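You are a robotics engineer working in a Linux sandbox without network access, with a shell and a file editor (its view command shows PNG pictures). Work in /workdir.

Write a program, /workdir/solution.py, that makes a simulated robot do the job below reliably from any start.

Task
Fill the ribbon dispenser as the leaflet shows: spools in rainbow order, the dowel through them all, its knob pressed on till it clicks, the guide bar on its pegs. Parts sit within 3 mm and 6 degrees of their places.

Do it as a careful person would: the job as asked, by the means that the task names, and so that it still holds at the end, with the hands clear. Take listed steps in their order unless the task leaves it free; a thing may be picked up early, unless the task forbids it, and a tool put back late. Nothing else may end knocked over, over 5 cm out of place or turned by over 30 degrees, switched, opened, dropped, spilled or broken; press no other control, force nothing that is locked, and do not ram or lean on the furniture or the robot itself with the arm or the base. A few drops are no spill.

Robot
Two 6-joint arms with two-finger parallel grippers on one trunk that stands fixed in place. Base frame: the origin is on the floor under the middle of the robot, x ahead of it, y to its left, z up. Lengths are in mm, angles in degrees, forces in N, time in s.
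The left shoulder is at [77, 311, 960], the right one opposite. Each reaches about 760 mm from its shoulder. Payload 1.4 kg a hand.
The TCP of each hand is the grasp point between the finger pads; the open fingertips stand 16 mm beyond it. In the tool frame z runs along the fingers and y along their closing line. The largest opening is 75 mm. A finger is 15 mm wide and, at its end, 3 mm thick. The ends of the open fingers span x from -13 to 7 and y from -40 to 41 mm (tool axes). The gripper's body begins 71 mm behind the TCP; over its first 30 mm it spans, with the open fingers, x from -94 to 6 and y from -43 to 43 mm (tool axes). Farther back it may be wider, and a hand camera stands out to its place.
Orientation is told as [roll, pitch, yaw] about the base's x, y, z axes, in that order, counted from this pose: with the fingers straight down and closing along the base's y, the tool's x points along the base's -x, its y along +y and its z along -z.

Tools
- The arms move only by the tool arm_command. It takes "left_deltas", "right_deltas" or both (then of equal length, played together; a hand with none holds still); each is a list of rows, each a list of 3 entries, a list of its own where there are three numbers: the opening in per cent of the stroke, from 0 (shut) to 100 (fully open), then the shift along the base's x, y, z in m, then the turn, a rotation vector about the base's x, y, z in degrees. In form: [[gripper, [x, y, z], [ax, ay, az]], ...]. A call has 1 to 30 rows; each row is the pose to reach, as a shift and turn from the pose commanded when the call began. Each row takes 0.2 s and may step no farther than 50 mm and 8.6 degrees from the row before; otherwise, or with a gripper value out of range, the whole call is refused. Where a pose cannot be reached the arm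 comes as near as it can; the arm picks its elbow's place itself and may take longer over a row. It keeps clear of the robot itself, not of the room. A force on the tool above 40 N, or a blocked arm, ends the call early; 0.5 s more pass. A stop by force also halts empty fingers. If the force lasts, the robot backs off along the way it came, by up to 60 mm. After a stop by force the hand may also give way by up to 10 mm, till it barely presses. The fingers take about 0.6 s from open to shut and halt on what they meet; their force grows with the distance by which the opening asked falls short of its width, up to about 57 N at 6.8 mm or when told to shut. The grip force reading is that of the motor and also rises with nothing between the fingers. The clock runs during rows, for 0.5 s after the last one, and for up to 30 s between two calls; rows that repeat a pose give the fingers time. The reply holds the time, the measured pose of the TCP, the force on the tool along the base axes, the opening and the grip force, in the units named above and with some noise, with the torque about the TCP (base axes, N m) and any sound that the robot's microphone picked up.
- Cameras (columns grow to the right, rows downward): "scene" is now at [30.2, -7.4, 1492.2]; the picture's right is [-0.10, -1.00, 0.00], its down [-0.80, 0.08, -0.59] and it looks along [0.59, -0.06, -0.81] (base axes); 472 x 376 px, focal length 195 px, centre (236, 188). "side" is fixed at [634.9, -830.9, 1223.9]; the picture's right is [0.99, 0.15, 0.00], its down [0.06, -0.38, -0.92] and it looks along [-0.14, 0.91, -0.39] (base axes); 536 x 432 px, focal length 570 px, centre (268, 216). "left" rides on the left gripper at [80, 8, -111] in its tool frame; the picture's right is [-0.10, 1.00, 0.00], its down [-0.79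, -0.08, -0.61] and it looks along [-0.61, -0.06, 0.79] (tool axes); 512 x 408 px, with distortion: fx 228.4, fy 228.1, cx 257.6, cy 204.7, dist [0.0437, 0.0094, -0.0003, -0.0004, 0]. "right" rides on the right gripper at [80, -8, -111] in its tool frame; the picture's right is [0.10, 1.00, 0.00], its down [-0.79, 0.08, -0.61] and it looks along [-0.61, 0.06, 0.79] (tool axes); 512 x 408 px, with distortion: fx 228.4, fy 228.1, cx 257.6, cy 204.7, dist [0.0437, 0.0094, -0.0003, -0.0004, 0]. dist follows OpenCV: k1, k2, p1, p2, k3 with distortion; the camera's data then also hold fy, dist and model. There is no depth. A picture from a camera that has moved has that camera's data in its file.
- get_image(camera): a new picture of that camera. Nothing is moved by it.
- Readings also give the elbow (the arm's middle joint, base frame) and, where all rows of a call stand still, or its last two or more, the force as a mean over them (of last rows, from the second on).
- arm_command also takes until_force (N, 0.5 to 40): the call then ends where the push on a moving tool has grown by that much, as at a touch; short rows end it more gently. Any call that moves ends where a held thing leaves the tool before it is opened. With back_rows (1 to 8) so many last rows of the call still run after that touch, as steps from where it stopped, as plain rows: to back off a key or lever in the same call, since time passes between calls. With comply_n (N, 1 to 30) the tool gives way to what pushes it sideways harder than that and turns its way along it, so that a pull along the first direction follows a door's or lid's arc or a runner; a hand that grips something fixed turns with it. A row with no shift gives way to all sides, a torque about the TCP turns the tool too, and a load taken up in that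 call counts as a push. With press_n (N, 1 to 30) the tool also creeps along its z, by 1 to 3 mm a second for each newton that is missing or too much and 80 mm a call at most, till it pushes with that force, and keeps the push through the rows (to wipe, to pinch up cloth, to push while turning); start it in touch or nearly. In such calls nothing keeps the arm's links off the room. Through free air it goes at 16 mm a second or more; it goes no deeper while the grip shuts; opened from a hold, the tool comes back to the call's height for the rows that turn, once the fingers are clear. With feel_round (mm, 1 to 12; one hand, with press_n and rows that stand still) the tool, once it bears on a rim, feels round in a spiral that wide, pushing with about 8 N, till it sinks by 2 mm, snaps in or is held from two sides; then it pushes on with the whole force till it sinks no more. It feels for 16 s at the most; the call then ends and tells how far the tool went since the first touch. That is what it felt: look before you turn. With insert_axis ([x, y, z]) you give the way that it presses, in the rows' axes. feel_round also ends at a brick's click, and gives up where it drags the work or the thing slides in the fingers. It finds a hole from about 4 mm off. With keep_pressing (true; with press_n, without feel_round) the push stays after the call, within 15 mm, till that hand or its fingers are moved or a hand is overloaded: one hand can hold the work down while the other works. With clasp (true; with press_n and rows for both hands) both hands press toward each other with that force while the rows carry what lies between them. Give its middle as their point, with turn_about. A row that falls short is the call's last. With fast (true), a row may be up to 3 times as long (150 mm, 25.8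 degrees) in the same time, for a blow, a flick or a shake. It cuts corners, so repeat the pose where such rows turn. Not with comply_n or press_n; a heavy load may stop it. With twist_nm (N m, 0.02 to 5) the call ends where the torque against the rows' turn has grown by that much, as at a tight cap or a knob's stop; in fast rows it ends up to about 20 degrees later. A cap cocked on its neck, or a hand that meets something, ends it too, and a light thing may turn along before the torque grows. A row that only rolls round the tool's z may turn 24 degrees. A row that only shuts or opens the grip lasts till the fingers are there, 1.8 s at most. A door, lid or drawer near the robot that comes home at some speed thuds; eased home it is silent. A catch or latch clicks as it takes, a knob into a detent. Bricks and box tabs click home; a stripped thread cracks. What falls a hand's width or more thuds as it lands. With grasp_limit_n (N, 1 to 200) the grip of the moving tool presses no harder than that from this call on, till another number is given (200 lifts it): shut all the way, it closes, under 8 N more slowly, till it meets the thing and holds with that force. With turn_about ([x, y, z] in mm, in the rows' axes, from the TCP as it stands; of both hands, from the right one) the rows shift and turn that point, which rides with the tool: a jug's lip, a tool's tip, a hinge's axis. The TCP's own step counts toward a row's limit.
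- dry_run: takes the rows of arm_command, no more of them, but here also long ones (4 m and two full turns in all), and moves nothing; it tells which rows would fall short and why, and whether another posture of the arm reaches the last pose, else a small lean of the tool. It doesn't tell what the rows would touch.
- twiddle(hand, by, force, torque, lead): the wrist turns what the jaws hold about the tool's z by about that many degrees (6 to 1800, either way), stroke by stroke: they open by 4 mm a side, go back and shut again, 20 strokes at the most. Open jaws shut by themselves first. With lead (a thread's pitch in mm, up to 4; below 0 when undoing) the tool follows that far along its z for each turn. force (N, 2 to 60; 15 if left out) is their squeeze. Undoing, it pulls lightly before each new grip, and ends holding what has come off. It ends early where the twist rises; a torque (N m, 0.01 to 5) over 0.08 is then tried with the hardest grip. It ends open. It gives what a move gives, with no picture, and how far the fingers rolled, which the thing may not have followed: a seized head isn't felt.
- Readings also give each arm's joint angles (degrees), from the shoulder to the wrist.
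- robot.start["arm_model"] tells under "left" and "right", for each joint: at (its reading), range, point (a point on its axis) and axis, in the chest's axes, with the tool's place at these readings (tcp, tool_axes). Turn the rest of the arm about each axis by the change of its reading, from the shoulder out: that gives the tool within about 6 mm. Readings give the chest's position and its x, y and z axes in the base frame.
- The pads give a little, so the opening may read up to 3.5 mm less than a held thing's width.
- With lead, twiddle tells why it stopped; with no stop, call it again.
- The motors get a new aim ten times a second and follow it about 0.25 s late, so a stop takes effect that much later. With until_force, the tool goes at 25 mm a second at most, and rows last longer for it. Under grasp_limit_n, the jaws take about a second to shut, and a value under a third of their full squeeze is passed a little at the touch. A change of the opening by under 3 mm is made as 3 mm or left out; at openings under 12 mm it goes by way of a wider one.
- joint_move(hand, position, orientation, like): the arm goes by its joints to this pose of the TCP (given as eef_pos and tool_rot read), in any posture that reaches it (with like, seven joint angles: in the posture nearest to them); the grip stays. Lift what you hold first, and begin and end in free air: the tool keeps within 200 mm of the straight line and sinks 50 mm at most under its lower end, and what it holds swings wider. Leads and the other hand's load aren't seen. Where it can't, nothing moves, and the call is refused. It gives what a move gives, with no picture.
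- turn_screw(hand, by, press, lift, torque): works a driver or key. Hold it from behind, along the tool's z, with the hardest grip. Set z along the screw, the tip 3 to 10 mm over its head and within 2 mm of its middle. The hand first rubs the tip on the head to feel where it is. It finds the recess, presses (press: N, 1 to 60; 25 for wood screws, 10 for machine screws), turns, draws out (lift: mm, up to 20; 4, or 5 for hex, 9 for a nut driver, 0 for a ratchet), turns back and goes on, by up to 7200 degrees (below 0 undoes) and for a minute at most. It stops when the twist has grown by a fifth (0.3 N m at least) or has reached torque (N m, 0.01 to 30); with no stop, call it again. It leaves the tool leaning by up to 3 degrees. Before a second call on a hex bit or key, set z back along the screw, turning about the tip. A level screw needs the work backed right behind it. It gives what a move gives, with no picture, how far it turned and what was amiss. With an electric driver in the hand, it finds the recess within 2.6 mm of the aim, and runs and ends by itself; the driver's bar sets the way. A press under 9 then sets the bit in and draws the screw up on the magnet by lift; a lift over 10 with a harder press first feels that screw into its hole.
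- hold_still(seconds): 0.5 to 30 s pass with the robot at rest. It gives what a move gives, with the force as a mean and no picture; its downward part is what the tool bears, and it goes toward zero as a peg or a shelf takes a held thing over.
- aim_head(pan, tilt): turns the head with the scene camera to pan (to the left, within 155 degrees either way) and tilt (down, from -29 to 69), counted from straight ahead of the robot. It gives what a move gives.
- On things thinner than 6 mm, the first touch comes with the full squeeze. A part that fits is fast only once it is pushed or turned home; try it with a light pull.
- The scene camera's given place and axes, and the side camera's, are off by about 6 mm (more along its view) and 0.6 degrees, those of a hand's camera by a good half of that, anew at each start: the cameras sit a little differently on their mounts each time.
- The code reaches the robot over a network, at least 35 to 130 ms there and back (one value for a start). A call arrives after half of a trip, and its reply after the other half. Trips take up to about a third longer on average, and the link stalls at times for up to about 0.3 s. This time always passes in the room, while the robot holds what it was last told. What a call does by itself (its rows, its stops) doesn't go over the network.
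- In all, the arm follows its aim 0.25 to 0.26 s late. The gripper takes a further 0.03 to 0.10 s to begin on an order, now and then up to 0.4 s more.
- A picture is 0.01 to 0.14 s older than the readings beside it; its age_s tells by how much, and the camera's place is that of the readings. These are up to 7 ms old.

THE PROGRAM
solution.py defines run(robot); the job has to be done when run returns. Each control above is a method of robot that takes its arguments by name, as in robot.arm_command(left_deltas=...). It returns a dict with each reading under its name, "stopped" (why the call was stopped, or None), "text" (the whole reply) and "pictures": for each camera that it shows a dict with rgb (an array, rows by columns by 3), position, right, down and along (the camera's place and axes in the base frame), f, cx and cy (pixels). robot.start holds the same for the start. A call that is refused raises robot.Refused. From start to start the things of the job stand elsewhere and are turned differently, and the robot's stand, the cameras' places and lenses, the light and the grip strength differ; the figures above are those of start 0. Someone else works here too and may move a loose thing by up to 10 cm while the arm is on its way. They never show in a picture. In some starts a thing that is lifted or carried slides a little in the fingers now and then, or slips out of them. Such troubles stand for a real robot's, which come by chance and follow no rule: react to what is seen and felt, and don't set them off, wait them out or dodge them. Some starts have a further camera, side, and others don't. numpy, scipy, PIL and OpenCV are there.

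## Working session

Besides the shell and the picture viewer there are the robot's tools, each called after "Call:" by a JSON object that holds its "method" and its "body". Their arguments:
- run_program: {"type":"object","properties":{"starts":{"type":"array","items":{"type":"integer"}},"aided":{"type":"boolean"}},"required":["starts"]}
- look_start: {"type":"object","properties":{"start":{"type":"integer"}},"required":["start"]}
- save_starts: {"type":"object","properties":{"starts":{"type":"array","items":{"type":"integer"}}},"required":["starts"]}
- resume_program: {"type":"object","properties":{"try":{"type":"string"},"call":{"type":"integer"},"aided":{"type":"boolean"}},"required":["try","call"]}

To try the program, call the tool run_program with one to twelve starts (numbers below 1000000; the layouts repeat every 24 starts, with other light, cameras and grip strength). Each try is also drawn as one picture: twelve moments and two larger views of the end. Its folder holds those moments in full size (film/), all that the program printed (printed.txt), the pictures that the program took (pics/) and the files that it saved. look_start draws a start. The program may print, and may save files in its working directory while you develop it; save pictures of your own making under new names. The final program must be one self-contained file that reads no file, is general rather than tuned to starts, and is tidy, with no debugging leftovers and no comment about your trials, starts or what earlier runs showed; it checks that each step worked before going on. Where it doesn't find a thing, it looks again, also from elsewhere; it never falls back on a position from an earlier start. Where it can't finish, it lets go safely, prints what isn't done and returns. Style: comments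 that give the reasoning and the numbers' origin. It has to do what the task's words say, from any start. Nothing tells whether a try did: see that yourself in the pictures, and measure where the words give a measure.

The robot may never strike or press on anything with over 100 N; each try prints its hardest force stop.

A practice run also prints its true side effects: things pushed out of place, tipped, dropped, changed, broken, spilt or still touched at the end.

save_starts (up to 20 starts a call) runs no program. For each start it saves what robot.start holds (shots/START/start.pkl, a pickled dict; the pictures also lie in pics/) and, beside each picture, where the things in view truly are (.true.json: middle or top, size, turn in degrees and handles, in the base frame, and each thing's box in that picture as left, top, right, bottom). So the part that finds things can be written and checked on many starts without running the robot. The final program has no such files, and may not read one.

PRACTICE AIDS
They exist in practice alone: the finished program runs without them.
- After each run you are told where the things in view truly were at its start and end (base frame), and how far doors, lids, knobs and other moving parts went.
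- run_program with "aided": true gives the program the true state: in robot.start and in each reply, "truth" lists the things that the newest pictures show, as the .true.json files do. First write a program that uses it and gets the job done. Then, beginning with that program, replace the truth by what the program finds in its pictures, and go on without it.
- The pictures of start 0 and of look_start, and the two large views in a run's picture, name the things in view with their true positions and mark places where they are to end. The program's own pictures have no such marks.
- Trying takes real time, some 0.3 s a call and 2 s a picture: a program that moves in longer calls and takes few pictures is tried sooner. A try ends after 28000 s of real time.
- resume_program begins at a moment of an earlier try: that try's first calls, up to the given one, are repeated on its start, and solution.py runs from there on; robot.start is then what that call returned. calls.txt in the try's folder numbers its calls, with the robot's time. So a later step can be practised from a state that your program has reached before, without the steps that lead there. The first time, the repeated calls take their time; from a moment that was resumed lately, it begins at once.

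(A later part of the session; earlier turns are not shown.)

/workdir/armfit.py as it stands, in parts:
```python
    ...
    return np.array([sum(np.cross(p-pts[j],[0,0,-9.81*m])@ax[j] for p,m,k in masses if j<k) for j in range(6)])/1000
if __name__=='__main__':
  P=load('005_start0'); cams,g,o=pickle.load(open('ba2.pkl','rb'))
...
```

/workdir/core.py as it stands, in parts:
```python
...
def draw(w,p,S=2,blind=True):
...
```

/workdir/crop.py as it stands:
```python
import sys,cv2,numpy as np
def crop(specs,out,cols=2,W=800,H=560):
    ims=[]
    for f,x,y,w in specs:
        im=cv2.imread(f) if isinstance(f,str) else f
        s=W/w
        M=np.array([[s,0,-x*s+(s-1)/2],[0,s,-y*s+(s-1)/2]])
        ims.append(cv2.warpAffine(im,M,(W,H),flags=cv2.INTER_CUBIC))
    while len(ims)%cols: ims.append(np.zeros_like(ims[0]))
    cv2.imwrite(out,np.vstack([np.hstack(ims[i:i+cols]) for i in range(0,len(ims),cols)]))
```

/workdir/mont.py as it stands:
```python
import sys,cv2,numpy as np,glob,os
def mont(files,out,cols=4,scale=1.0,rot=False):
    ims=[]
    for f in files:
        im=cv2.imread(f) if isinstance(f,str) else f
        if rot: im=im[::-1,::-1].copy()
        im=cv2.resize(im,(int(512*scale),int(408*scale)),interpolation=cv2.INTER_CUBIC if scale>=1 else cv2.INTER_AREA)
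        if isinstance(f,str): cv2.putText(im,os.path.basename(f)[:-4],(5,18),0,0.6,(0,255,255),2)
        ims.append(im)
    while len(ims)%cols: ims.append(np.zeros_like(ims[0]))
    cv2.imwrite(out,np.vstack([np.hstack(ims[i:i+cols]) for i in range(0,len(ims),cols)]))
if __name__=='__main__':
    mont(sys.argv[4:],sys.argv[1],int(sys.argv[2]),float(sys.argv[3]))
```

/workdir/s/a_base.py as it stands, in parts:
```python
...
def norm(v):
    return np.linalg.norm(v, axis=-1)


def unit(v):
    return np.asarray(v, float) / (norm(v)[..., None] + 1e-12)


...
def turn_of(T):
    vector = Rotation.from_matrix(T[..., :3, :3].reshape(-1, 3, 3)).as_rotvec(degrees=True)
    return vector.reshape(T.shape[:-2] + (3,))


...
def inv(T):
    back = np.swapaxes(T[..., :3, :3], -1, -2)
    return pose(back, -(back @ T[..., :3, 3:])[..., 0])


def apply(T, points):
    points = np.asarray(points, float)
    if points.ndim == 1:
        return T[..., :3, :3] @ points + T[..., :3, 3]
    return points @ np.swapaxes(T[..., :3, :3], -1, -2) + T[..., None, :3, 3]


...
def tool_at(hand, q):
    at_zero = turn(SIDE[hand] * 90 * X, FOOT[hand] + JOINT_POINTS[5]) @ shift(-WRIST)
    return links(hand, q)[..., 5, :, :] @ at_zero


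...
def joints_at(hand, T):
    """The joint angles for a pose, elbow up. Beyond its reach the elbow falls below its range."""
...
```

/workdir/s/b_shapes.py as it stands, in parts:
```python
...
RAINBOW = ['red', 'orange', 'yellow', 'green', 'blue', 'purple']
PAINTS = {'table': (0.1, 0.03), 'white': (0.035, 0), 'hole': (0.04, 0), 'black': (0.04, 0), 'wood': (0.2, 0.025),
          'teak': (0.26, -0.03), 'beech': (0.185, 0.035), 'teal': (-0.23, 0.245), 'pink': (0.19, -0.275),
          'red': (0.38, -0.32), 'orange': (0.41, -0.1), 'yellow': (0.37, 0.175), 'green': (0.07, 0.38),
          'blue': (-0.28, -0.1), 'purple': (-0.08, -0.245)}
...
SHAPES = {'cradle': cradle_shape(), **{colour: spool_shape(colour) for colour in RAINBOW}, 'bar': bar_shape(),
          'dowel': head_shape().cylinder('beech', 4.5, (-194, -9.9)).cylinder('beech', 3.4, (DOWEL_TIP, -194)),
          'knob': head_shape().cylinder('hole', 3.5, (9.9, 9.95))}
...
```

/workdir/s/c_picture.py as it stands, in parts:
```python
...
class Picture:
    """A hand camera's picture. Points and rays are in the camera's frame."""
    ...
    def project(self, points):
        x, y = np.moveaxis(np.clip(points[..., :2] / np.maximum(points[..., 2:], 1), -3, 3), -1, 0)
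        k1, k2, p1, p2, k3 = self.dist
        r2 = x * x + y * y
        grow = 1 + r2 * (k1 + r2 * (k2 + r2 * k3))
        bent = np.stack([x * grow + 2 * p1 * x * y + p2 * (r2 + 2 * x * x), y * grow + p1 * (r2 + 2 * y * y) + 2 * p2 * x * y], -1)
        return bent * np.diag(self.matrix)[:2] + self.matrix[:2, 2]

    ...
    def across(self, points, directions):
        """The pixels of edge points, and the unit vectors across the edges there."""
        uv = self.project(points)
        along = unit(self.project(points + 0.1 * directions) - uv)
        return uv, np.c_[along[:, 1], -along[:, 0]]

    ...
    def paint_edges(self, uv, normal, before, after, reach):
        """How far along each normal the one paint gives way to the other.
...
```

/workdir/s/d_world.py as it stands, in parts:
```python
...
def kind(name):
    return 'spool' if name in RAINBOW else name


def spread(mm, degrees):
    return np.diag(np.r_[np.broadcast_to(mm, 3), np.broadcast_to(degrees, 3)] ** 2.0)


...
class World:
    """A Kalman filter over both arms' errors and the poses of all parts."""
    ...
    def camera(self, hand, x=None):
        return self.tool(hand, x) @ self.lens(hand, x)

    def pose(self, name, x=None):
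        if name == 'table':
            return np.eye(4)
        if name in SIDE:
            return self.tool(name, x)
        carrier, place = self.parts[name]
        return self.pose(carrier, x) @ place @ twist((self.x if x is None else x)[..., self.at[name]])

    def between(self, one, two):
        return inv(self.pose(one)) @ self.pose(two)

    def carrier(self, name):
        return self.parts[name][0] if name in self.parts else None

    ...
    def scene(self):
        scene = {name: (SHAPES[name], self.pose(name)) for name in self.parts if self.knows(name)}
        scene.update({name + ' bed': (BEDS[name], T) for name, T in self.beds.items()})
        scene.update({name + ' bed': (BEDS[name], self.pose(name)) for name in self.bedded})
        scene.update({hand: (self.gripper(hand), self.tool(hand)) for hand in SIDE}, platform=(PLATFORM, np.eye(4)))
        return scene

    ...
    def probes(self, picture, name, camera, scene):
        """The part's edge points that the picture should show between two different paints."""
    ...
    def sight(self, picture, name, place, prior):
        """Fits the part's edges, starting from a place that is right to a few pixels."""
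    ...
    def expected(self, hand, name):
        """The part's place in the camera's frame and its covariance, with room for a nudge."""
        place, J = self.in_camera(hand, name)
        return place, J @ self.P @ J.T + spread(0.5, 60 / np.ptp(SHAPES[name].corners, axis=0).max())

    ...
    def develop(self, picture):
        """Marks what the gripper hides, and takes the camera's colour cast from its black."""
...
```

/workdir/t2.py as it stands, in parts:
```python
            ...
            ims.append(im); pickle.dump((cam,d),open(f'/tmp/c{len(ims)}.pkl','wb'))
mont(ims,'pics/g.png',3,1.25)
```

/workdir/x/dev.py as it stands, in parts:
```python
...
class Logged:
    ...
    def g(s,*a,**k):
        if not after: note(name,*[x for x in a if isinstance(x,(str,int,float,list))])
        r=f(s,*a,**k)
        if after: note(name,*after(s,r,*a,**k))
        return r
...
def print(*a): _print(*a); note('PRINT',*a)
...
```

```bash
cd /workdir && cut -c1-200 runs/010_start0/log.txt | head -75; echo; cut -c1-200 runs/010_start1/log.txt | head -50; echo;  cut -c1-200 runs/010_start3/log.txt | head -40
```

```text
  0     0s PRINT True /workdir/runs/010_start0 2
  0     0s look#0 l  yel 0.82/44, bar 0.85/75 (5.1s)
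  0     0s look#1 r  bar 0.81/31 (5.0s)
  0     0s search ['cradle', 'red', 'orange', 'yellow', 'green', 'blue', 'purple', 'bar', 'dowel', 'knob']
  2    12s look#2 l  yel 0.87/39, bar 0.93/143, cra 0.80/265 (3.2s)
  5    21s look#3 l  cra 0.84/163, yel 0.95/59, ora 0.94/175, blu 0.91/117, dow 0.81/143, kno 1.00/16 (6.1s)
  7    31s look#4 r  cra 0.93/189, yel 1.00/28, bar 0.95/128, dow 0.76/101, red 0.84/144, gre 0.92/154, pur 0.94/107 (3.7s)
  7    31s CHECKPOINT found
  7    31s search ['cradle']
  7    31s search ['red']
  7    31s fetch red
  7    31s park left
  8    40s close_on right red 54
  8    40s approach right red
  8    40s inspect red right
 11    46s look#5 r ('red',) cra 0.91/58, red 0.86/115, gre 0.84/134, pur 0.99/98, bar 0.84/83, dow 0.65/79 !25, kno 1.00/17 (1.0s)
 13    49s look#6 r ('red',) cra 0.83/35, red 0.90/87, yel 0.80/66, gre 0.72/50, pur 0.94/178, dow 0.85/92 !15 m:bar1 (1.3s)
 14    52s slide r err [ 0.  -0.3  1.8] 0.2° F [0.1 0.1 0.5]
 15    52s look#7 r ('red',) cra 0.87/31, red 0.72/78, yel 0.78/58, pur 0.96/183, dow 0.63/54 !33 m:bar1 (1.8s)
 16    55s slide r err [-0.7 -0.1 -0.1] 0.3° F [-0.3  0.6  0. ]
 17    56s set_grip r 0 -> 52.8
 18    58s slide r err [-0.5  1.  -1.8] 0.3° F [ 0.1 -0.6 -0.4]
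 18    58s seat_for red held [-1.8 -0.   8.4] axis [-0.86 -0.    0.5 ] seat [-70.  11.  45.]
 18    58s approach right cradle
 20    62s look#8 r ('cradle',) cra 0.95/226, red 0.69/130, yel 0.96/157, blu 0.74/23 m:bar1 (1.3s)
 20    62s seat_for red held [-2.1 -0.   7.9] axis [-0.87 -0.    0.5 ] seat [-70.  11.  45.]
 21    65s slide r err [-1.7 -2.  -3.3] 0.6° F [-0.4  0.2 -0.7]
 22    65s look#9 r ('cradle', 'red') cra 0.88/218, red 0.73/126, yel 0.90/79 m:bar1 (0.8s)
 23    69s shake r dq [-0.09 -0.07  0.32  0.   -0.3  -0.06] [-0.6 -0.9 -1.6]
 24    72s shake r dq [-0.06  0.08  0.15 -0.02 -0.1  -0.02] [-0.2 -0.8 -1.9]
 25    73s slide r err [-0.2 -1.1 -0.4] 0.1° F [0.  0.9 0. ]
 25    73s let_go right 59.8
 26    74s set_grip r 59.8 -> 59.8
 27    76s slide r err [-1.5 -0.9 -1.9] 0.1° F [-0.7  0.7  0.4]
 28    76s look#10 r ('red',) cra 0.86/259, red 0.88/111, yel 1.00/32, bar 1.00/21 (1.2s)
 28    76s PRINT red True [1.2 1.3]
 28    76s CHECKPOINT red
 28    76s search ['cradle']
 28    76s search ['orange']
 28    76s fetch orange
 28    76s park right
 30    87s close_on left orange 54
 30    87s approach left orange
 32    91s look#11 l ('orange',) cra 0.91/22, ora 0.89/160, yel 0.59/99, blu 0.80/138, bar 0.69/35, kno 1.00/23 (1.0s)
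 33    94s slide l err [-0.3 -0.3 -1.5] 0.2° F [-0.4  0.8 -0.3]
 34    94s look#12 l ('orange',) ora 0.82/170, yel 0.68/66, blu 0.82/139, dow 0.69/26, kno 1.00/27 (0.7s)
 35    96s slide l err [ 0.2 -0.4  1.1] 0.4° F [-0.3 -0.8  1. ]
 36    97s set_grip l 0 -> 52.8
 37    99s slide l err [-1.5  1.4 -2.2] 0.5° F [ 0.2 -0.1  0.3]
 37    99s seat_for orange held [-2.2  0.   6.9] axis [ 1. -0. -0.] seat [-42.  11.  41.]
 37    99s approach left cradle
 39   102s look#13 l ('cradle',) cra 0.72/174, red 0.91/45 !16, ora 0.75/152, yel 0.71/38 !22, gre 0.91/22, bar 0.85/110, dow 0.83/101 (0.8s)
 39   102s seat_for orange held [-2.3  0.1  6.8] axis [ 1. -0. -0.] seat [-42.  11.  41.]
 40   105s slide l err [-0.3 -0.9  1.1] 0.4° F [-0.4 -0.1  0.1]
 41   105s look#14 l ('cradle', 'orange') cra 0.72/176, red 0.84/50 !39, ora 0.75/122, bar 0.92/93, dow 0.81/108 (0.8s)
 42   108s slide l err [-1.   0.4 -0.6] 0.3° F [ 0.1  0.8 -0.7]
 42   108s let_go left 59.8
 43   109s set_grip l 59.8 -> 59.8
 44   110s slide l err [-0.4  0.7 -1.5] 0.2° F [ 1.3  0.3 -1.1]
 45   110s look#15 l ('orange',) cra 0.77/253, red 0.78/49, ora 0.86/69, yel 0.74/39, bar 0.91/102, dow 0.81/108 (1.2s)
 45   110s PRINT orange True [1.9 2.1]
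 45   110s CHECKPOINT orange
 45   110s search ['cradle']
 45   110s search ['yellow']
 45   110s fetch yellow
 45   110s park right
 45   110s close_on left yellow 54
 45   110s approach left yellow
 47   119s look#16 l ('yellow',) cra 0.64/109, yel 0.79/174, blu 0.88/191, bar 0.59/144, dow 0.81/36 (0.7s)
 48   121s slide l err [-0.9  0.3  0.2] 0.2° F [-0.4  0.5  0.4]
 49   121s look#17 l ('yellow',) cra 0.64/92, yel 0.67/168, blu 0.80/198, bar 0.51/149 !15, dow 0.74/35 (1.0s)
 50   124s slide l err [ 0.2 -0.2 -0.6] 0.3° F [ 1.2 -0.9  0.2]
 51   126s set_grip l 0 -> 52.8
 52   127s slide l err [-1.  -0.4 -1.7] 0.5° F [-0.4 -1.4 -1.4]
 52   127s seat_for yellow held [-2.7 -0.   5.5] axis [ 0.98  0.   -0.17] seat [-14.  11.  45.]

  0     0s PRINT True /workdir/runs/010_start1 2
  0     0s look#0 l  cra 0.81/149, ora 0.95/87, yel 0.69/26, gre 0.79/76, blu 0.82/55, bar 0.94/87 (8.9s)
  0     0s look#1 r  gre 0.75/106, red 0.85/65 (1.4s)
  0     0s search ['cradle', 'red', 'orange', 'yellow', 'green', 'blue', 'purple', 'bar', 'dowel', 'knob']
  2    13s look#2 l  cra 0.84/107 !26, red 0.88/94, gre 0.92/153, bar 1.00/22, pur 0.79/76, dow 0.73/114 (4.6s)
  4    22s look#3 l  cra 0.82/280, ora 0.88/17 !20, yel 0.75/96, blu 0.77/39, bar 0.96/115, kno 1.00/14 (1.8s)
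  4    22s CHECKPOINT found
  4    22s search ['cradle']
  4    22s search ['red']
  4    22s fetch red
  4    22s park right
  4    22s close_on left red 54
  4    22s approach left red
  4    22s inspect red left
  7    34s look#4 l ('red',) red 0.79/115, gre 0.97/92, pur 0.80/148 !16 (0.6s)
  9    38s look#5 l ('red',) red 0.74/90, gre 0.81/178, pur 0.63/49 !18, dow 0.76/67 (0.6s)
 10    40s slide l err [-1.1 -0.1 -0.6] 0.4° F [-1.2  2.  -1. ]
 11    40s look#6 l ('red',) red 0.53/77 !18, gre 0.79/177, dow 0.71/58 m:purple1 (1.0s)
 12    43s slide l err [-0.8 -0.7  0.2] 0.2° F [-1.4  0.9 -0.2]
 13    44s set_grip l 0 -> 52.8
 14    46s slide l err [-0.2 -0.5 -2.1] 0.3° F [-0.5 -0.3 -0.2]
 14    46s seat_for red held [-3.8  0.   6.7] axis [ 0.87 -0.   -0.5 ] seat [-70.  11.  37.]
 14    46s approach left cradle
 17    54s look#7 l ('cradle',) cra 0.95/232 !34, red 0.75/130, yel 0.96/129, bar 1.00/20 m:purple1 (1.2s)
 17    54s seat_for red held [-4.8 -0.1  9. ] axis [ 0.82  0.   -0.57] seat [-70.  11.  41.]
 18    57s slide l err [-1.2 -0.1 -0.5] 0.4° F [-2.6  1.5  0.1]
 19    57s look#8 l ('cradle', 'red') cra 0.83/215 !18, red 0.70/122, ora 0.53/17, yel 0.94/102, bar 1.00/35 m:purple1 (1.4s)
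 20    60s slide l err [-1.8  0.8 -0.9] 0.4° F [0.3 0.4 0.7]
 20    60s let_go left 59.8
 21    61s set_grip l 59.8 -> 59.8
 22    63s slide l err [-0.3  0.1  1.1] 0.4° F [-1.5 -1.  -0.1]
 23    63s look#9 l ('red',) cra 0.90/240, red 0.71/103, ora 0.67/30, yel 0.94/83, blu 0.75/20, bar 0.98/53 m:purple1 (1.3s)
 23    63s search ['cradle']
 23    63s search ['red']
 23    63s fetch red
 23    63s park right
 23    63s close_on left red 54
 23    63s approach left red
 27    77s look#10 l ('red',) cra 0.84/344, red 1.00/45 !28, yel 0.94/113, bar 0.76/79 !19 m:purple1 (0.7s)
 28    79s slide l err [ 0.1 -0.4 -0.7] 0.3° F [-0.5  0.4  0.6]
 29    79s look#11 l ('red',) cra 0.81/306, red 0.82/38, yel 0.75/73 !17, bar 0.69/42 !19 m:purple1 (0.6s)
 30    82s slide l err [-0.5 -0.7  0.4] 0.0° F [ 0.3 -0.2  0.3]
 31    83s set_grip l 0 -> 52.8
 32    85s slide l err [-0.1 -1.  -1.9] 0.2° F [ 0.3 -0.4 -0.3]
 32    85s seat_for red held [-1.5 -0.   4.4] axis [-1.   -0.   -0.01] seat [-70.  11.  37.]
 32    85s approach left cradle
 34    87s look#12 l ('cradle',) cra 0.78/213 !34, red 0.88/147, yel 0.93/73, bar 1.00/44 m:purple1 (0.9s)
 34    87s seat_for red held [-2.6 -0.   6.2] axis [-1.   -0.    0.02] seat [-70.  11.  37.]
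 35    90s slide l err [-0.7  0.4 -0.8] 0.2° F [-0.8 -0.1  0.2]
 36    90s look#13 l ('cradle', 'red') cra 0.80/200, red 0.88/75, yel 0.83/71, bar 1.00/27 m:purple1 (0.7s)

  0     0s PRINT True /workdir/runs/010_start3 2
  0     0s look#0 l  cra 0.76/177, ora 0.92/75, blu 0.78/36, bar 0.95/61 (8.4s)
  0     0s look#1 r  cra 0.93/109, blu 0.69/95, bar 0.96/74, red 0.62/42, yel 0.97/109 (3.0s)
  0     0s search ['cradle', 'red', 'orange', 'yellow', 'green', 'blue', 'purple', 'bar', 'dowel', 'knob']
  2    12s look#2 r  cra 0.94/257, red 0.76/121, yel 0.97/131, blu 0.89/66, bar 0.94/188, gre 0.69/89, pur 0.76/120, dow 0.73/111 (4.1s)
  4    20s look#3 l  kno 1.00/15 (0.5s)
  4    20s CHECKPOINT found
  4    20s search ['cradle']
  4    20s search ['red']
  4    20s fetch red
  4    20s park left
  5    29s close_on right red 54
  5    29s approach right red
  8    34s look#4 r ('red',) red 0.93/118 !18, gre 0.89/116, pur 0.71/156, dow 0.79/113 !47 (0.8s)
  9    37s slide r err [ 0.5 -0.9  0. ] 0.3° F [ 0.1  1.4 -0.1]
 10    37s look#5 r ('red',) red 0.94/127, gre 0.81/171, pur 0.56/179, dow 0.84/82 (0.7s)
 11    39s slide r err [-0.2 -0.4  0.6] 0.2° F [0.7 0.3 0.5]
 12    41s set_grip r 0 -> 52.2
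 13    42s slide r err [ 1.  -1.  -0.2] 0.1° F [2.3 1.  0.3]
 13    42s seat_for red held [-2.4 -0.   6.4] axis [-0.87  0.   -0.5 ] seat [-70.  11.  45.]
 13    42s approach right cradle
 16    51s look#6 r ('cradle',) cra 0.97/104 !23, red 0.91/68, yel 0.92/169, blu 0.91/57, bar 0.83/163, kno 1.00/14 (1.2s)
 16    51s seat_for red held [-2.1 -0.2  5.6] axis [-0.86  0.01 -0.5 ] seat [-70.  11.  45.]
 17    55s slide r err [ 4.   8.1 30.7] 4.2° F [-1.2 -0.6  3.7]
 18    55s look#7 r ('cradle', 'red') cra 0.89/114 !211, red 0.91/70, yel 0.94/173, blu 0.86/59, bar 0.81/198, kno 1.00/14 (1.1s)
 19    59s shake r dq [-0.03 -2.2   0.2  -2.32 -2.39  0.24] [ 4.1  9.5 32.2]
 20    62s shake r dq [-0.06 -2.51 -1.25 -2.53 -3.45  0.39] [ 7.7 14.9 47.2]
 21    65s shake r dq [ 0.01 -3.24 -1.71 -3.54 -4.21  0.7 ] [11.6 21.  61.4]
 22    68s shake r dq [ 0.   -4.17 -1.57 -5.14 -5.12  0.73] [16.  26.9 75.1]
 23    71s shake r dq [ 0.02 -4.49 -2.94 -5.48 -5.75  0.96] [21.3 33.1 88.6]
 23    71s PRINT red: a move was refused: row 1 steps farther than a row can; nothing moved
 23    71s search ['cradle']
 23    71s search ['red']
 23    71s seat_for red held [-2.  -0.1  5.5] axis [-0.86  0.01 -0.5 ] seat [-70.  11.  45.]
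 23    71s approach right cradle
 23    71s PRINT red: a move was refused: row 1 steps farther than a row can; nothing moved
 23    71s search ['cradle']
 23    71s search ['red']
 23    71s seat_for red held [-2.  -0.1  5.5] axis [-0.86  0.01 -0.5 ] seat [-70.  11.  45.]
 23    71s approach right cradle
```

```bash
cd /workdir && cat > v.py <<'E'
"""v.py run look,look,... [cols] [scale] : overlays of the logged looks"""
from core import *
def looks(run): return pickle.load(open(glob.glob(f'runs/{run}*/looks.pkl')[0],'rb'))
def load(L,when='after'):
    w=World.__new__(World); vars(w).update(copy.deepcopy(L[when]))
    p=Picture(L['hand'],dict(rgb=cv2.imdecode(L['png'],1),f=1,cx=0,cy=0)); p.matrix,p.dist=L['matrix'],L['dist']
    return w,p
def overlay(L,S=2,when='after'):
    w,p=load(L,when); w.develop(p); return draw(w,p,S,False)
if __name__=='__main__':
    LL=looks(sys.argv[1]); ims=[]
    for k in sys.argv[2].split(','):
        raw=k.endswith('r'); k=int(k.rstrip('r'))
        im=cv2.resize(cv2.imdecode(LL[k]['png'],1)[...,::-1],None,fx=2,fy=2,interpolation=cv2.INTER_CUBIC) if raw else overlay(LL[k])
        if len(sys.argv)>5:
            x,y,s=map(int,sys.argv[5].split(',')); im=cv2.resize(im[2*y:2*y+int(1.6*s),2*x:2*x+2*s],(1024,816),interpolation=cv2.INTER_CUBIC)
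        im=np.ascontiguousarray(im); cv2.putText(im,str(k),(8,36),0,1.2,(0,255,255),2); ims.append(im)
    mont(ims,'pics/g.png',int(sys.argv[3]) if len(sys.argv)>3 else 2,float(sys.argv[4]) if len(sys.argv)>4 else 1.5)
E
python3 v.py 010_start1 5,6,7,8,9,10 3 1.25; cp pics/g.png pics/g1.png; python3 v.py 010_start3 6,7 2 1.5;  python3 - <<'E'
import pickle
L=pickle.load(open('/workdir/runs/010_start3/log.pkl','rb'))
print([l for l in L if l[0]==17][0][3]['text'])
E
sed -n 50,90p runs/010_start1/log.txt | cut -c1-170
```

```text
clock: 54.6
left_eef_pos: [296.7, 148.7, 1016.2]
left_tool_rot: [-0.6, -0.1, -0.1]
left_wrist_force: [0.7, 0.6, 0.2]
left_torque: [-0.03, -0.01, -0.01]
left_opening: 75.0
left_gripper_force: 0.1
left_joint angles: [28.1, 10.5, 0.0, 84.8, 84.4, 89.5, 27.9]
left_elbow: [120.0, 267.9, 1220.0]
right_eef_pos: [531.2, 168.7, 844.4]
right_tool_rot: [30.6, 31.1, -56.9]
right_wrist_force: [-1.2, -0.6, 3.7]
right_torque: [0.01, 0.03, 0.01]
right_opening: 52.2
right_gripper_force: 50.2
right_joint angles: [35.5, 73.5, 0.0, 37.3, 33.6, 65.1, 109.3]
right_elbow: [281.8, -140.9, 1035.1]
right joints allow a turn about the tool's z of: [0.0, -10.0]
chest position: [-0.1, 0.1, 960.0]
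chest axes: [[1.0, 0.0, 0.0001], [0.0, 1.0, 0.0], [-0.0001, 0.0, 1.0]]
head pan, tilt: [2.5, 56.4]
 36    90s look#13 l ('cradle', 'red') cra 0.80/200, red 0.88/75, yel 0.83/71, bar 1.00/27 m:purple1 (0.7s)
 37    92s slide l err [-0.4  0.5  0.4] 0.4° F [-1.4  0.7  0.9]
 37    92s let_go left 59.8
 38    93s set_grip l 59.8 -> 59.8
 39    95s slide l err [-0.4  0.8 -0.2] 0.1° F [ 0.5 -0.6 -0.7]
 40    95s look#14 l ('red',) cra 0.81/329, red 1.00/41, yel 0.89/80, bar 0.97/35 m:purple1 (0.8s)
 40    95s search ['cradle']
 40    95s search ['red']
 40    95s fetch red
 40    95s park right
 40    95s close_on left red 54
 40    95s approach left red
 42   100s look#15 l ('red',) cra 0.85/367, red 0.98/48, yel 0.90/50, bar 1.00/23 m:purple1 (0.5s)
 43   102s slide l err [ 0.4 -0.7 -0.3] 0.2° F [ 1.  -0.1  0.4]
 44   102s look#16 l ('red',) cra 0.92/287, red 0.94/47, yel 0.87/53 m:purple1 (0.7s)
 45   104s slide l err [-1.  -0.2 -0.5] 0.2° F [ 0.1  0.2 -0.9]
 46   106s set_grip l 0 -> 52.8
 47   108s slide l err [-0.6 -0.7 -1.7] 0.3° F [-0.4 -0.5 -0.3]
 47   108s seat_for red held [-2.3 -0.   6.3] axis [-0.98 -0.   -0.17] seat [-70.  11.  37.]
 47   108s approach left cradle
 49   110s look#17 l ('cradle',) cra 0.88/236 !20, red 0.90/127, yel 0.92/99, bar 0.95/19 m:purple1 (0.7s)
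 49   110s seat_for red held [-0.9 -0.   6.6] axis [-0.99 -0.01 -0.11] seat [-70.  11.  37.]
 50   113s slide l err [ 0.2  2.4 30.7] 3.0° F [-0.5 -1.5 12.6]
 51   113s look#18 l ('cradle', 'red') cra 0.87/222 !30, red 0.88/128, yel 0.96/114 !17, bar 0.96/23 m:purple1 (0.5s)
 52   116s shake l dq [ 0.44 -3.13 -1.35  3.32  2.87  0.38] [ 2.6  3.9 32.8]
 53   119s shake l dq [ 0.65 -4.49 -2.08  4.67  4.43  0.53] [ 5.8  5.8 47.8]
 54   122s shake l dq [ 1.03 -5.56 -2.33  4.23  4.35  0.45] [12.3  1.  56.2]
 55   125s shake l dq [ 0.79 -1.99 -1.49  0.28  1.16 -0.04] [13.7 -6.4 21.3]
 56   128s shake l dq [ 0.65 -1.21 -0.82 -1.49 -0.33 -0.33] [13.7 -9.5 10.9]
 57   130s slide l err [ 3.4 -7.3  2.7] 1.6° F [ 0.6 -0.5  1.3]
 57   130s let_go left 59.3
 58   131s set_grip l 59.3 -> 59.3
 59   132s slide l err [-0.6 -1.4  0.2] 0.2° F [-1.5  0.9 -0.4]
 60   132s look#19 l ('red',) cra 0.72/349, yel 0.97/35, bar 0.97/32 MISS red m:purple1 (2.1s)
 60   132s PRINT red: the red was not seen where it was expected
 60   132s search ['cradle']
 60   132s inspect red
 61   132s look#20 l ('red',) cra 0.72/348, yel 0.91/35, bar 1.00/32 MISS red m:red1 m:purple1 (1.8s)
 61   132s search ['red']
 63   140s look#21 l ('red',) cra 0.66/329, yel 0.93/76, bar 0.88/86, dow 0.74/93 MISS red m:red2 m:purple1 (1.0s)
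 65   145s look#22 l ('red',) cra 0.58/168, yel 0.89/133, gre 0.61/18, blu 0.88/103, bar 0.83/99, dow 0.55/22 MISS red m:red2 m:purple1 (2.6s)
```

View /workdir/pics/g1.png

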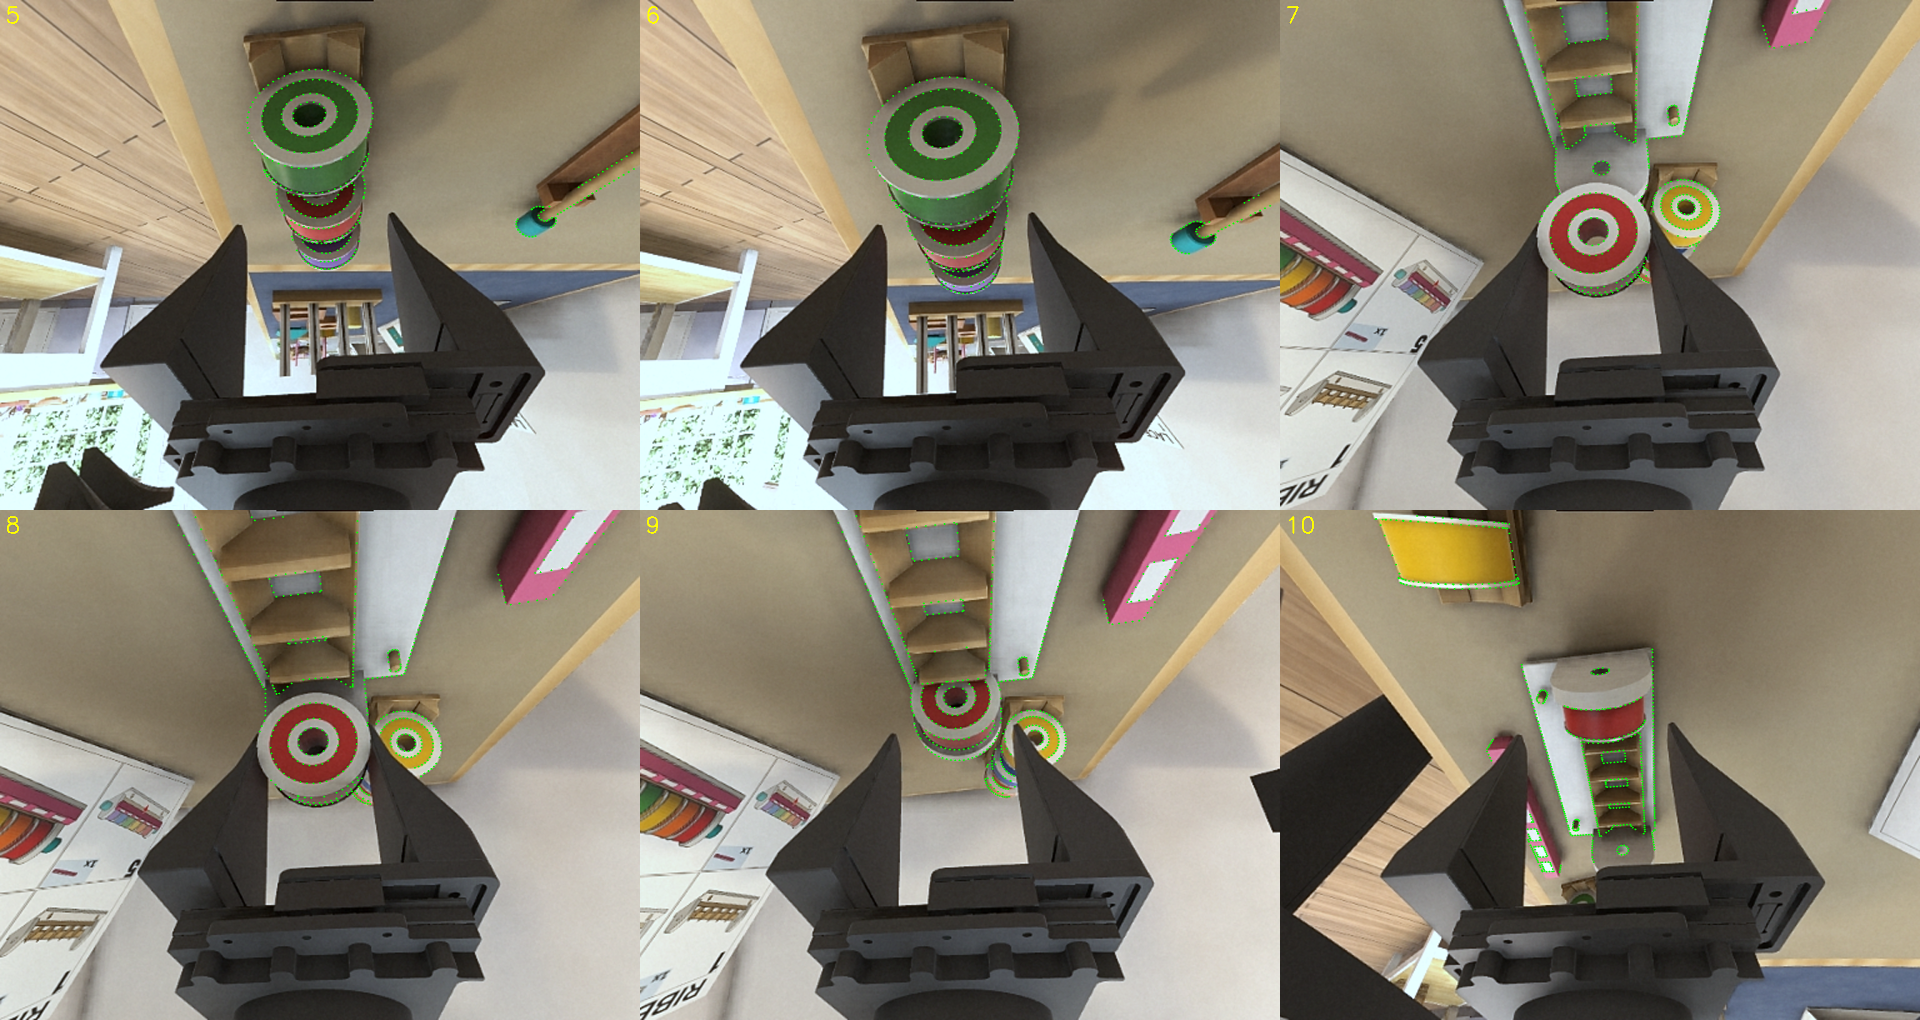

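View /workdir/runs/010_start3/film.png

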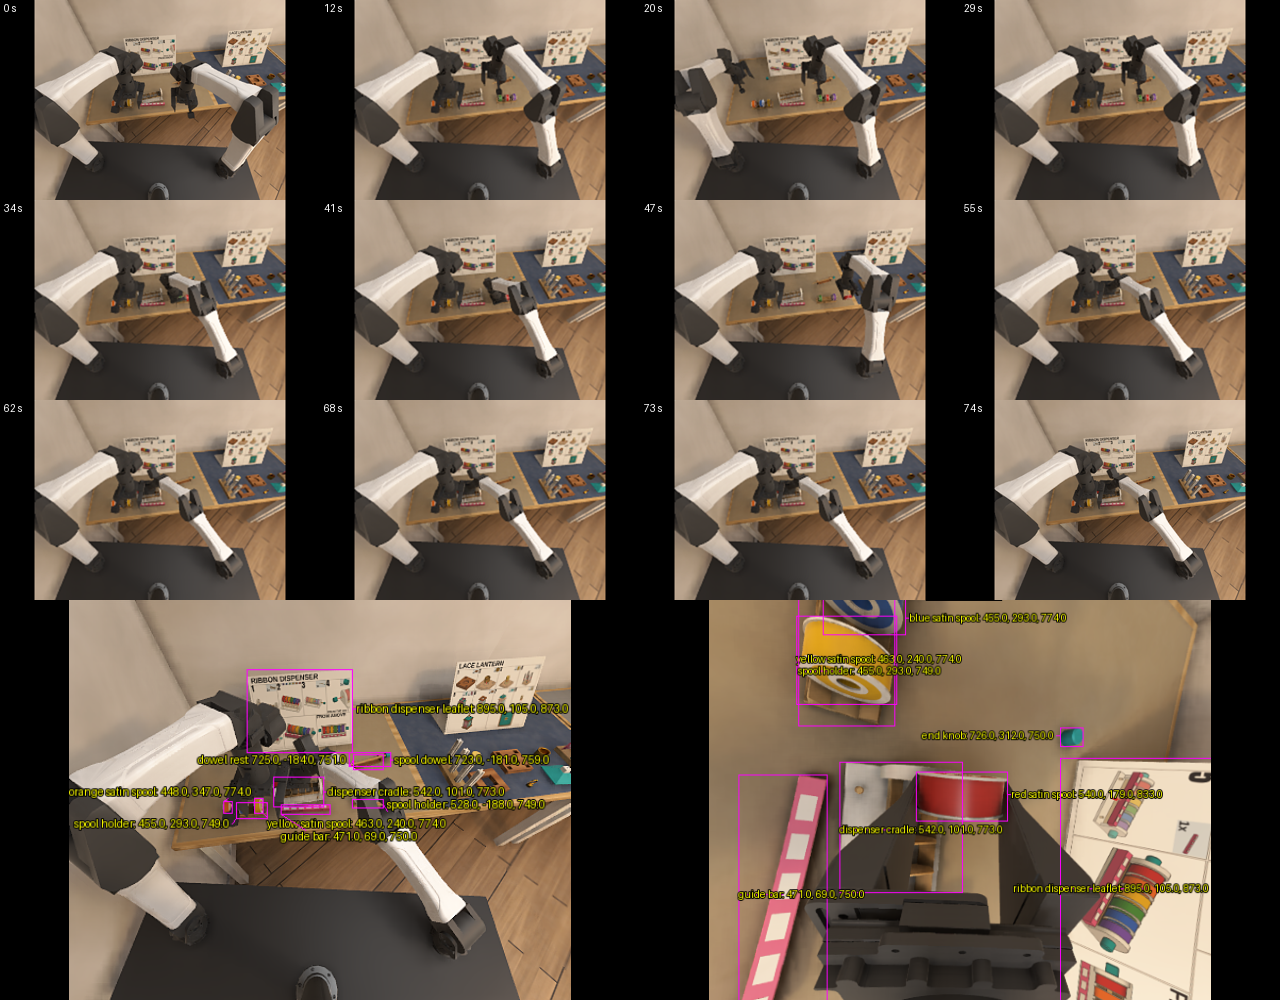

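```bash
cd /workdir && export OMP_NUM_THREADS=1 && cat > /tmp/a.py <<'E'
import sys; sys.path.insert(0,'/workdir')
from v import *
LL=looks('010_start1')
for k in range(5,19):
    w,p=load(LL[k]); 
    w.develop(p)
    out=[k,w.carrier('red'),'EKF',w.between('cradle','red')[:3,3],w.between('cradle','red')[:3,0]]
    S={}
    for n in ('cradle','red'):
        pl,cov=w.expected('left',n); S[n]=w.sight(p,n,pl,(pl,cov+spread(5,5)))
    r=inv(S['cradle'].place)@S['red'].place
    print(*out,'raw',r[:3,3],r[:3,0],'%.2f %.2f'%(S['cradle'].share,S['red'].share),'mount',w.x[w.at['left','mount']].round(1))
def jac(hand,q):
    T=tool_at(hand,q); return np.array([np.r_[(tool_at(hand,q+1e-3*e)-T)[:3,3]/1e-3*57.3e-3, turn_of(tool_at(hand,q+1e-3*e)@inv(T))/1e-3] for e in np.eye(6)]).T
for run,hand,ns in (('010_start3','right',range(17,24)),('010_start1','left',range(50,57))):
    L=pickle.load(open(f'runs/{run}/log.pkl','rb'))
    for n,_,kw,r in L:
        if n in ns and 'left_eef_pos' in r:
            q=joints_at(hand,Tof(r,hand)); F=np.r_[r.get(hand+'_mean force',r[hand+'_wrist_force']),r[hand+'_torque']]
            print(n,q.round(1),F,'tau',jac(hand,q).T@F)
print(pickle.load(open('layouts.pkl','rb'))[0]['cradle'])
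E
python3 /tmp/a.py
```

```text
5 table EKF [262.02 -25.9   34.24] [-0.94 -0.33 -0.  ] raw [261.09 -26.48  34.79] [-0.95 -0.32 -0.01] 0.00 0.73 mount [ 3.5  0.9  0.4 -0.6  0.   0. ]
6 table EKF [261.94 -26.15  34.41] [-0.94 -0.33 -0.01] raw [259.72 -27.16  35.3 ] [-0.95 -0.3  -0.  ] 0.00 0.54 mount [ 3.4  1.   0.4 -0.6  0.1  0. ]
7 left EKF [-67.13  13.76  94.57] [ 1.   -0.02  0.09] raw [-67.19  13.6   94.56] [ 1.   -0.02  0.1 ] 0.95 0.74 mount [ 3.4  1.5  0.2 -0.4  0.1 -0. ]
8 left EKF [-68.78  10.76  61.81] [ 1.   -0.01 -0.  ] raw [-68.5   10.52  62.07] [ 1.   -0.01 -0.01] 0.83 0.71 mount [ 3.7  1.5  0.2 -0.4 -0.   0. ]
9 cradle EKF [-68.7   10.27  38.71] [ 1.   -0.03 -0.01] raw [-68.54  10.34  38.75] [ 1.   -0.03 -0.01] 0.92 0.70 mount [ 3.7  1.5  0.2 -0.4 -0.1  0. ]
10 cradle EKF [-69.92  10.33  39.27] [ 1.   -0.02  0.06] raw [-70.81  10.42  40.84] [ 1.   -0.02  0.07] 0.83 1.00 mount [ 3.8  1.5  0.1 -0.4 -0.1  0. ]
11 cradle EKF [-70.88  10.29  39.96] [ 1.   -0.02  0.04] raw [-75.45  10.99  44.11] [ 1.   -0.01 -0.01] 0.81 0.84 mount [ 3.6  1.5  0.1 -0.4 -0.   0. ]
12 left EKF [-68.55  13.91  97.33] [ 1.   -0.01 -0.03] raw [-68.52  14.44  97.05] [ 1.   -0.01 -0.03] 0.78 0.88 mount [ 3.6  1.4  0.1 -0.4 -0.   0. ]
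13 left EKF [-71.16  10.21  61.05] [1. 0. 0.] raw [-71.23  10.13  62.04] [ 1.   -0.    0.01] 0.79 0.88 mount [ 3.6  1.4  0.1 -0.4 -0.   0. ]
14 cradle EKF [-70.26  10.76  38.97] [1.   0.   0.05] raw [-72.85  10.94  41.92] [1.   0.   0.02] 0.81 1.00 mount [ 3.5  1.4  0.1 -0.4  0.   0. ]
15 cradle EKF [-70.52  10.83  39.79] [1.   0.01 0.05] raw [-70.95  11.12  41.68] [1.   0.01 0.05] 0.84 0.98 mount [ 3.5  1.5  0.1 -0.4  0.   0. ]
16 cradle EKF [-69.34  10.66  38.29] [1.   0.01 0.07] raw [-67.01  10.27  35.54] [0.99 0.01 0.11] 0.92 0.98 mount [ 3.6  1.4  0.1 -0.4 -0.   0. ]
17 left EKF [-73.06  11.21  97.79] [ 1.   -0.01 -0.07] raw [-73.24  12.02  98.19] [ 1.   -0.01 -0.07] 0.89 0.91 mount [ 3.6  1.4  0.1 -0.4  0.   0. ]
18 left EKF [-73.12  12.47  93.61] [ 1.   -0.01 -0.05] raw [-72.93  12.66  94.47] [ 1.   -0.01 -0.06] 0.87 0.89 mount [ 3.5  1.5  0.  -0.4  0.   0. ]
17 [ 35.5  73.5  37.3  33.7  65.  109.2] [-1.2  -0.6   3.7   0.01  0.03  0.01] tau [ 0.29 -2.18 -1.14 -0.26 -0.46  0.03]
19 [ 35.9  74.8  35.   33.4  65.9 111.4] [-1.3  -0.5   3.6   0.02  0.04 -0.03] tau [ 0.35 -2.14 -1.13 -0.26 -0.45  0.07]
20 [ 35.9  75.6  33.5  34.3  66.1 111.4] [-0.9  -1.2   5.4   0.02  0.06  0.03] tau [-0.12 -3.28 -1.8  -0.48 -0.54  0.08]
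21 [ 36.   75.6  33.7  34.   66.4 111.6] [-1.4  -1.2   6.5   0.05  0.07  0.03] tau [ 0.12 -3.95 -2.17 -0.58 -0.72  0.09]
22 [ 36.   75.4  34.4  33.2  66.5 111.4] [-1.5   0.3   8.9   0.04  0.08  0.02] tau [ 0.88 -5.58 -3.24 -1.03 -1.03  0.16]
23 [ 36.   75.9  33.2  34.1  66.8 111.5] [-1.1  -1.3   9.6   0.02  0.09  0.02] tau [-0.08 -5.95 -3.38 -1.01 -0.91  0.18]
50 [ 15.2  48.3  70.4  62.9 100.9 -74.6] [-0.5  -1.5  12.6   0.06  0.11  0.03] tau [ 0.66 -5.2  -2.7   0.37  0.7   0.02]
52 [ 15.   47.8  71.   62.  100.6 -74.4] [-1.8  -0.3   9.2   0.07  0.1   0.04] tau [ 0.18 -3.59 -1.49  0.64  0.59  0.08]
53 [ 15.   48.   70.9  61.8 100.7 -74.4] [-2.   -0.7  14.5   0.12  0.11  0.05] tau [ 0.35 -5.82 -2.66  0.75  0.95  0.09]
54 [ 15.1  48.4  71.4  59.8  99.1 -74.7] [-2.1  -3.   15.8   0.22  0.16  0.03] tau [ 1.43 -6.42 -3.08  0.66  0.71  0.05]
55 [ 14.6  53.2  72.7  55.3  95.2 -75.2] [ 0.7  -1.9   7.7   0.06  0.   -0.02] tau [ 0.83 -3.48 -2.04 -0.13  0.23 -0.05]
56 [ 14.4  52.8  73.2  55.3  95.  -75.3] [ 0.5  -0.7   4.3   0.05 -0.05 -0.02] tau [ 0.31 -1.99 -1.19 -0.12  0.22 -0.04]
{'name': 'dispenser cradle', 'centre': [554.0, 48.0, 773.0], 'size': [184.0, 90.0, 67.0], 'yaw': -107.0, 'tilt': 0, 'foot_top_z': [740.0, 807.0], 'box': [13, 239, 129, 288]}
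```

```bash
cd /workdir && export OMP_NUM_THREADS=1 && cat > res.py <<'E'
from v import *
import collections
what=sys.argv[2]
D=collections.defaultdict(list); PN=list(PAINTS)
for run in sys.argv[1].split(','):
  for k,L in enumerate(looks(run)[:int(os.environ.get('N',46))]):
    w,p=load(L); w.develop(p); cam=w.camera(p.hand); sc=w.scene()
    for n in filter(w.knows,SHAPES):
        if kind(n)!=what: continue
        pl=inv(cam)@w.pose(n)
        if norm(pl[:3,3])>float(os.environ.get('FAR',230)): continue
        pts,dirs,b,a=w.probes(p,n,cam,sc)
        if len(pts)<int(os.environ.get('MIN',50)): continue
        uv,nr=p.across(apply(pl,pts),dirs@pl[:3,:3].T); off,found=p.paint_edges(uv,nr,b,a,2.5)
        # sign: positive = radially outward
        out=unit(pts*[0,1,1]) if what!='cradle' else unit(pts-[0,11,20])
        s=((p.project(apply(pl,pts+out))-uv)*nr).sum(1)
        for P,d,o,f,ss,bb,aa in zip(pts,dirs,off,found,s,b,a):
            inner,outer=(bb,aa) if ss>0 else (aa,bb)
            nm=lambda i:'col' if PN[i] in RAINBOW else PN[i]
            if what=='cradle': key=(tuple(np.round(np.abs(d)).astype(int)),round(abs(P[0])) if abs(d[0])<.5 else 0,round(P[1]) if abs(d[0])>.5 else 0,round(P[2]) if abs(d[0])>.5 else 0,nm(inner),nm(outer))
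            else: key=(round(norm(P[1:]),1),round(abs(P[0]),1) if abs(d[0])<.5 else 'side',nm(inner),nm(outer))
            D[key].append((o*np.sign(ss),f,abs(ss),RAINBOW.index(n) if n in RAINBOW else 0))
for key in sorted(D,key=str):
    a=np.array(D[key],float); g=a[a[:,1]>0]
    if len(a)>int(os.environ.get('LEAST',60)): print(*key,len(a),'found %.2f px %.2f sd %.2f  px/mm %.2f'%(a[:,1].mean(),np.median(g[:,0]),g[:,0].std(),a[:,2].mean()),*(['%s %.2f'%(RAINBOW[i][0],np.median(g[g[:,3]==i,0])) for i in range(6) if (g[:,3]==i).sum()>10] if what=='spool' else []))
E
python3 res.py 010_start0 spool; echo; N=20 python3 res.py 010_start1 spool; python3 v.py 010_start1 8,8r 2 1.6 190,120,130
```

```text
12.1 11.1 white col 945 found 0.99 px -0.04 sd 0.19  px/mm 1.42 r 0.08 o -0.10 y -0.07 g -0.00 b -0.07 p 0.00
20.6 11.1 col white 1421 found 1.00 px 0.05 sd 0.22  px/mm 1.45 r -0.03 o 0.04 y 0.08 g 0.03 b 0.06 p 0.19
20.7 11.1 col white 224 found 1.00 px 0.07 sd 0.20  px/mm 1.39 r -0.01 o 0.08 y 0.07 g 0.03 b 0.07 p 0.14
26.0 9.6 col white 1129 found 0.74 px 0.29 sd 0.53  px/mm 1.36 r 0.11 o 0.42 y 0.31 g 0.20 b 0.47 p -0.05
27.0 11.1 white col 168 found 0.73 px -0.10 sd 0.37  px/mm 1.23 r -0.15 o -0.75 g -0.29 b -0.07 p 0.03
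27.0 11.1 white table 885 found 0.66 px -0.11 sd 0.46  px/mm 1.54 r -0.05 o -0.22 y -0.18 g -0.08 b -0.19 p -0.02
27.0 11.1 white wood 388 found 0.93 px -0.15 sd 0.31  px/mm 0.99 o -0.20 y -0.05 g -0.24 b -0.18 p -0.12
27.0 9.6 white col 646 found 0.78 px -0.16 sd 0.36  px/mm 1.46 r -0.17 o -0.12 y -0.31 g 0.11 b -0.05 p -0.21
27.0 9.6 white table 176 found 0.70 px -0.25 sd 0.63  px/mm 1.87 o -0.51 y -0.94 b -0.14 p -0.11
7.1 11.1 col white 123 found 0.83 px -0.00 sd 0.19  px/mm 1.24 o 0.05 y 0.09 b -0.05 p -0.12
7.1 11.2 col white 480 found 0.72 px -0.26 sd 0.53  px/mm 1.44 r -0.29 o -0.57 y -0.20 g -0.26 b -0.19 p -0.33

12.1 11.1 white col 259 found 0.96 px -0.15 sd 0.40  px/mm 1.27 r -0.14 g -0.30 p -0.08
20.6 11.1 col white 375 found 0.94 px 0.20 sd 0.27  px/mm 1.32 r 0.19 g 0.24 p 0.06
20.7 11.1 col white 65 found 0.95 px 0.23 sd 0.25  px/mm 1.26 r 0.23 g 0.36
26.0 9.6 col white 529 found 0.77 px 0.32 sd 0.47  px/mm 0.93 r 0.07 y 0.33 g 0.63 p 0.58
26.0 9.6 white col 118 found 0.98 px -0.11 sd 0.20  px/mm 0.11 r -0.07 y -0.20 g 0.08
27.0 11.1 white table 254 found 0.78 px -0.20 sd 0.44  px/mm 1.22 r -0.11 y -0.40 g -0.14 p 0.02
27.0 11.1 white wood 290 found 0.87 px -0.27 sd 0.40  px/mm 0.72 r -0.21 y -0.38 g -0.12 p -0.23
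27.0 9.6 white col 195 found 0.75 px -0.26 sd 0.26  px/mm 1.24 r -0.18 g -0.50
7.1 11.2 col white 97 found 0.90 px -0.18 sd 0.59  px/mm 1.25 r 0.01 g -1.10
```

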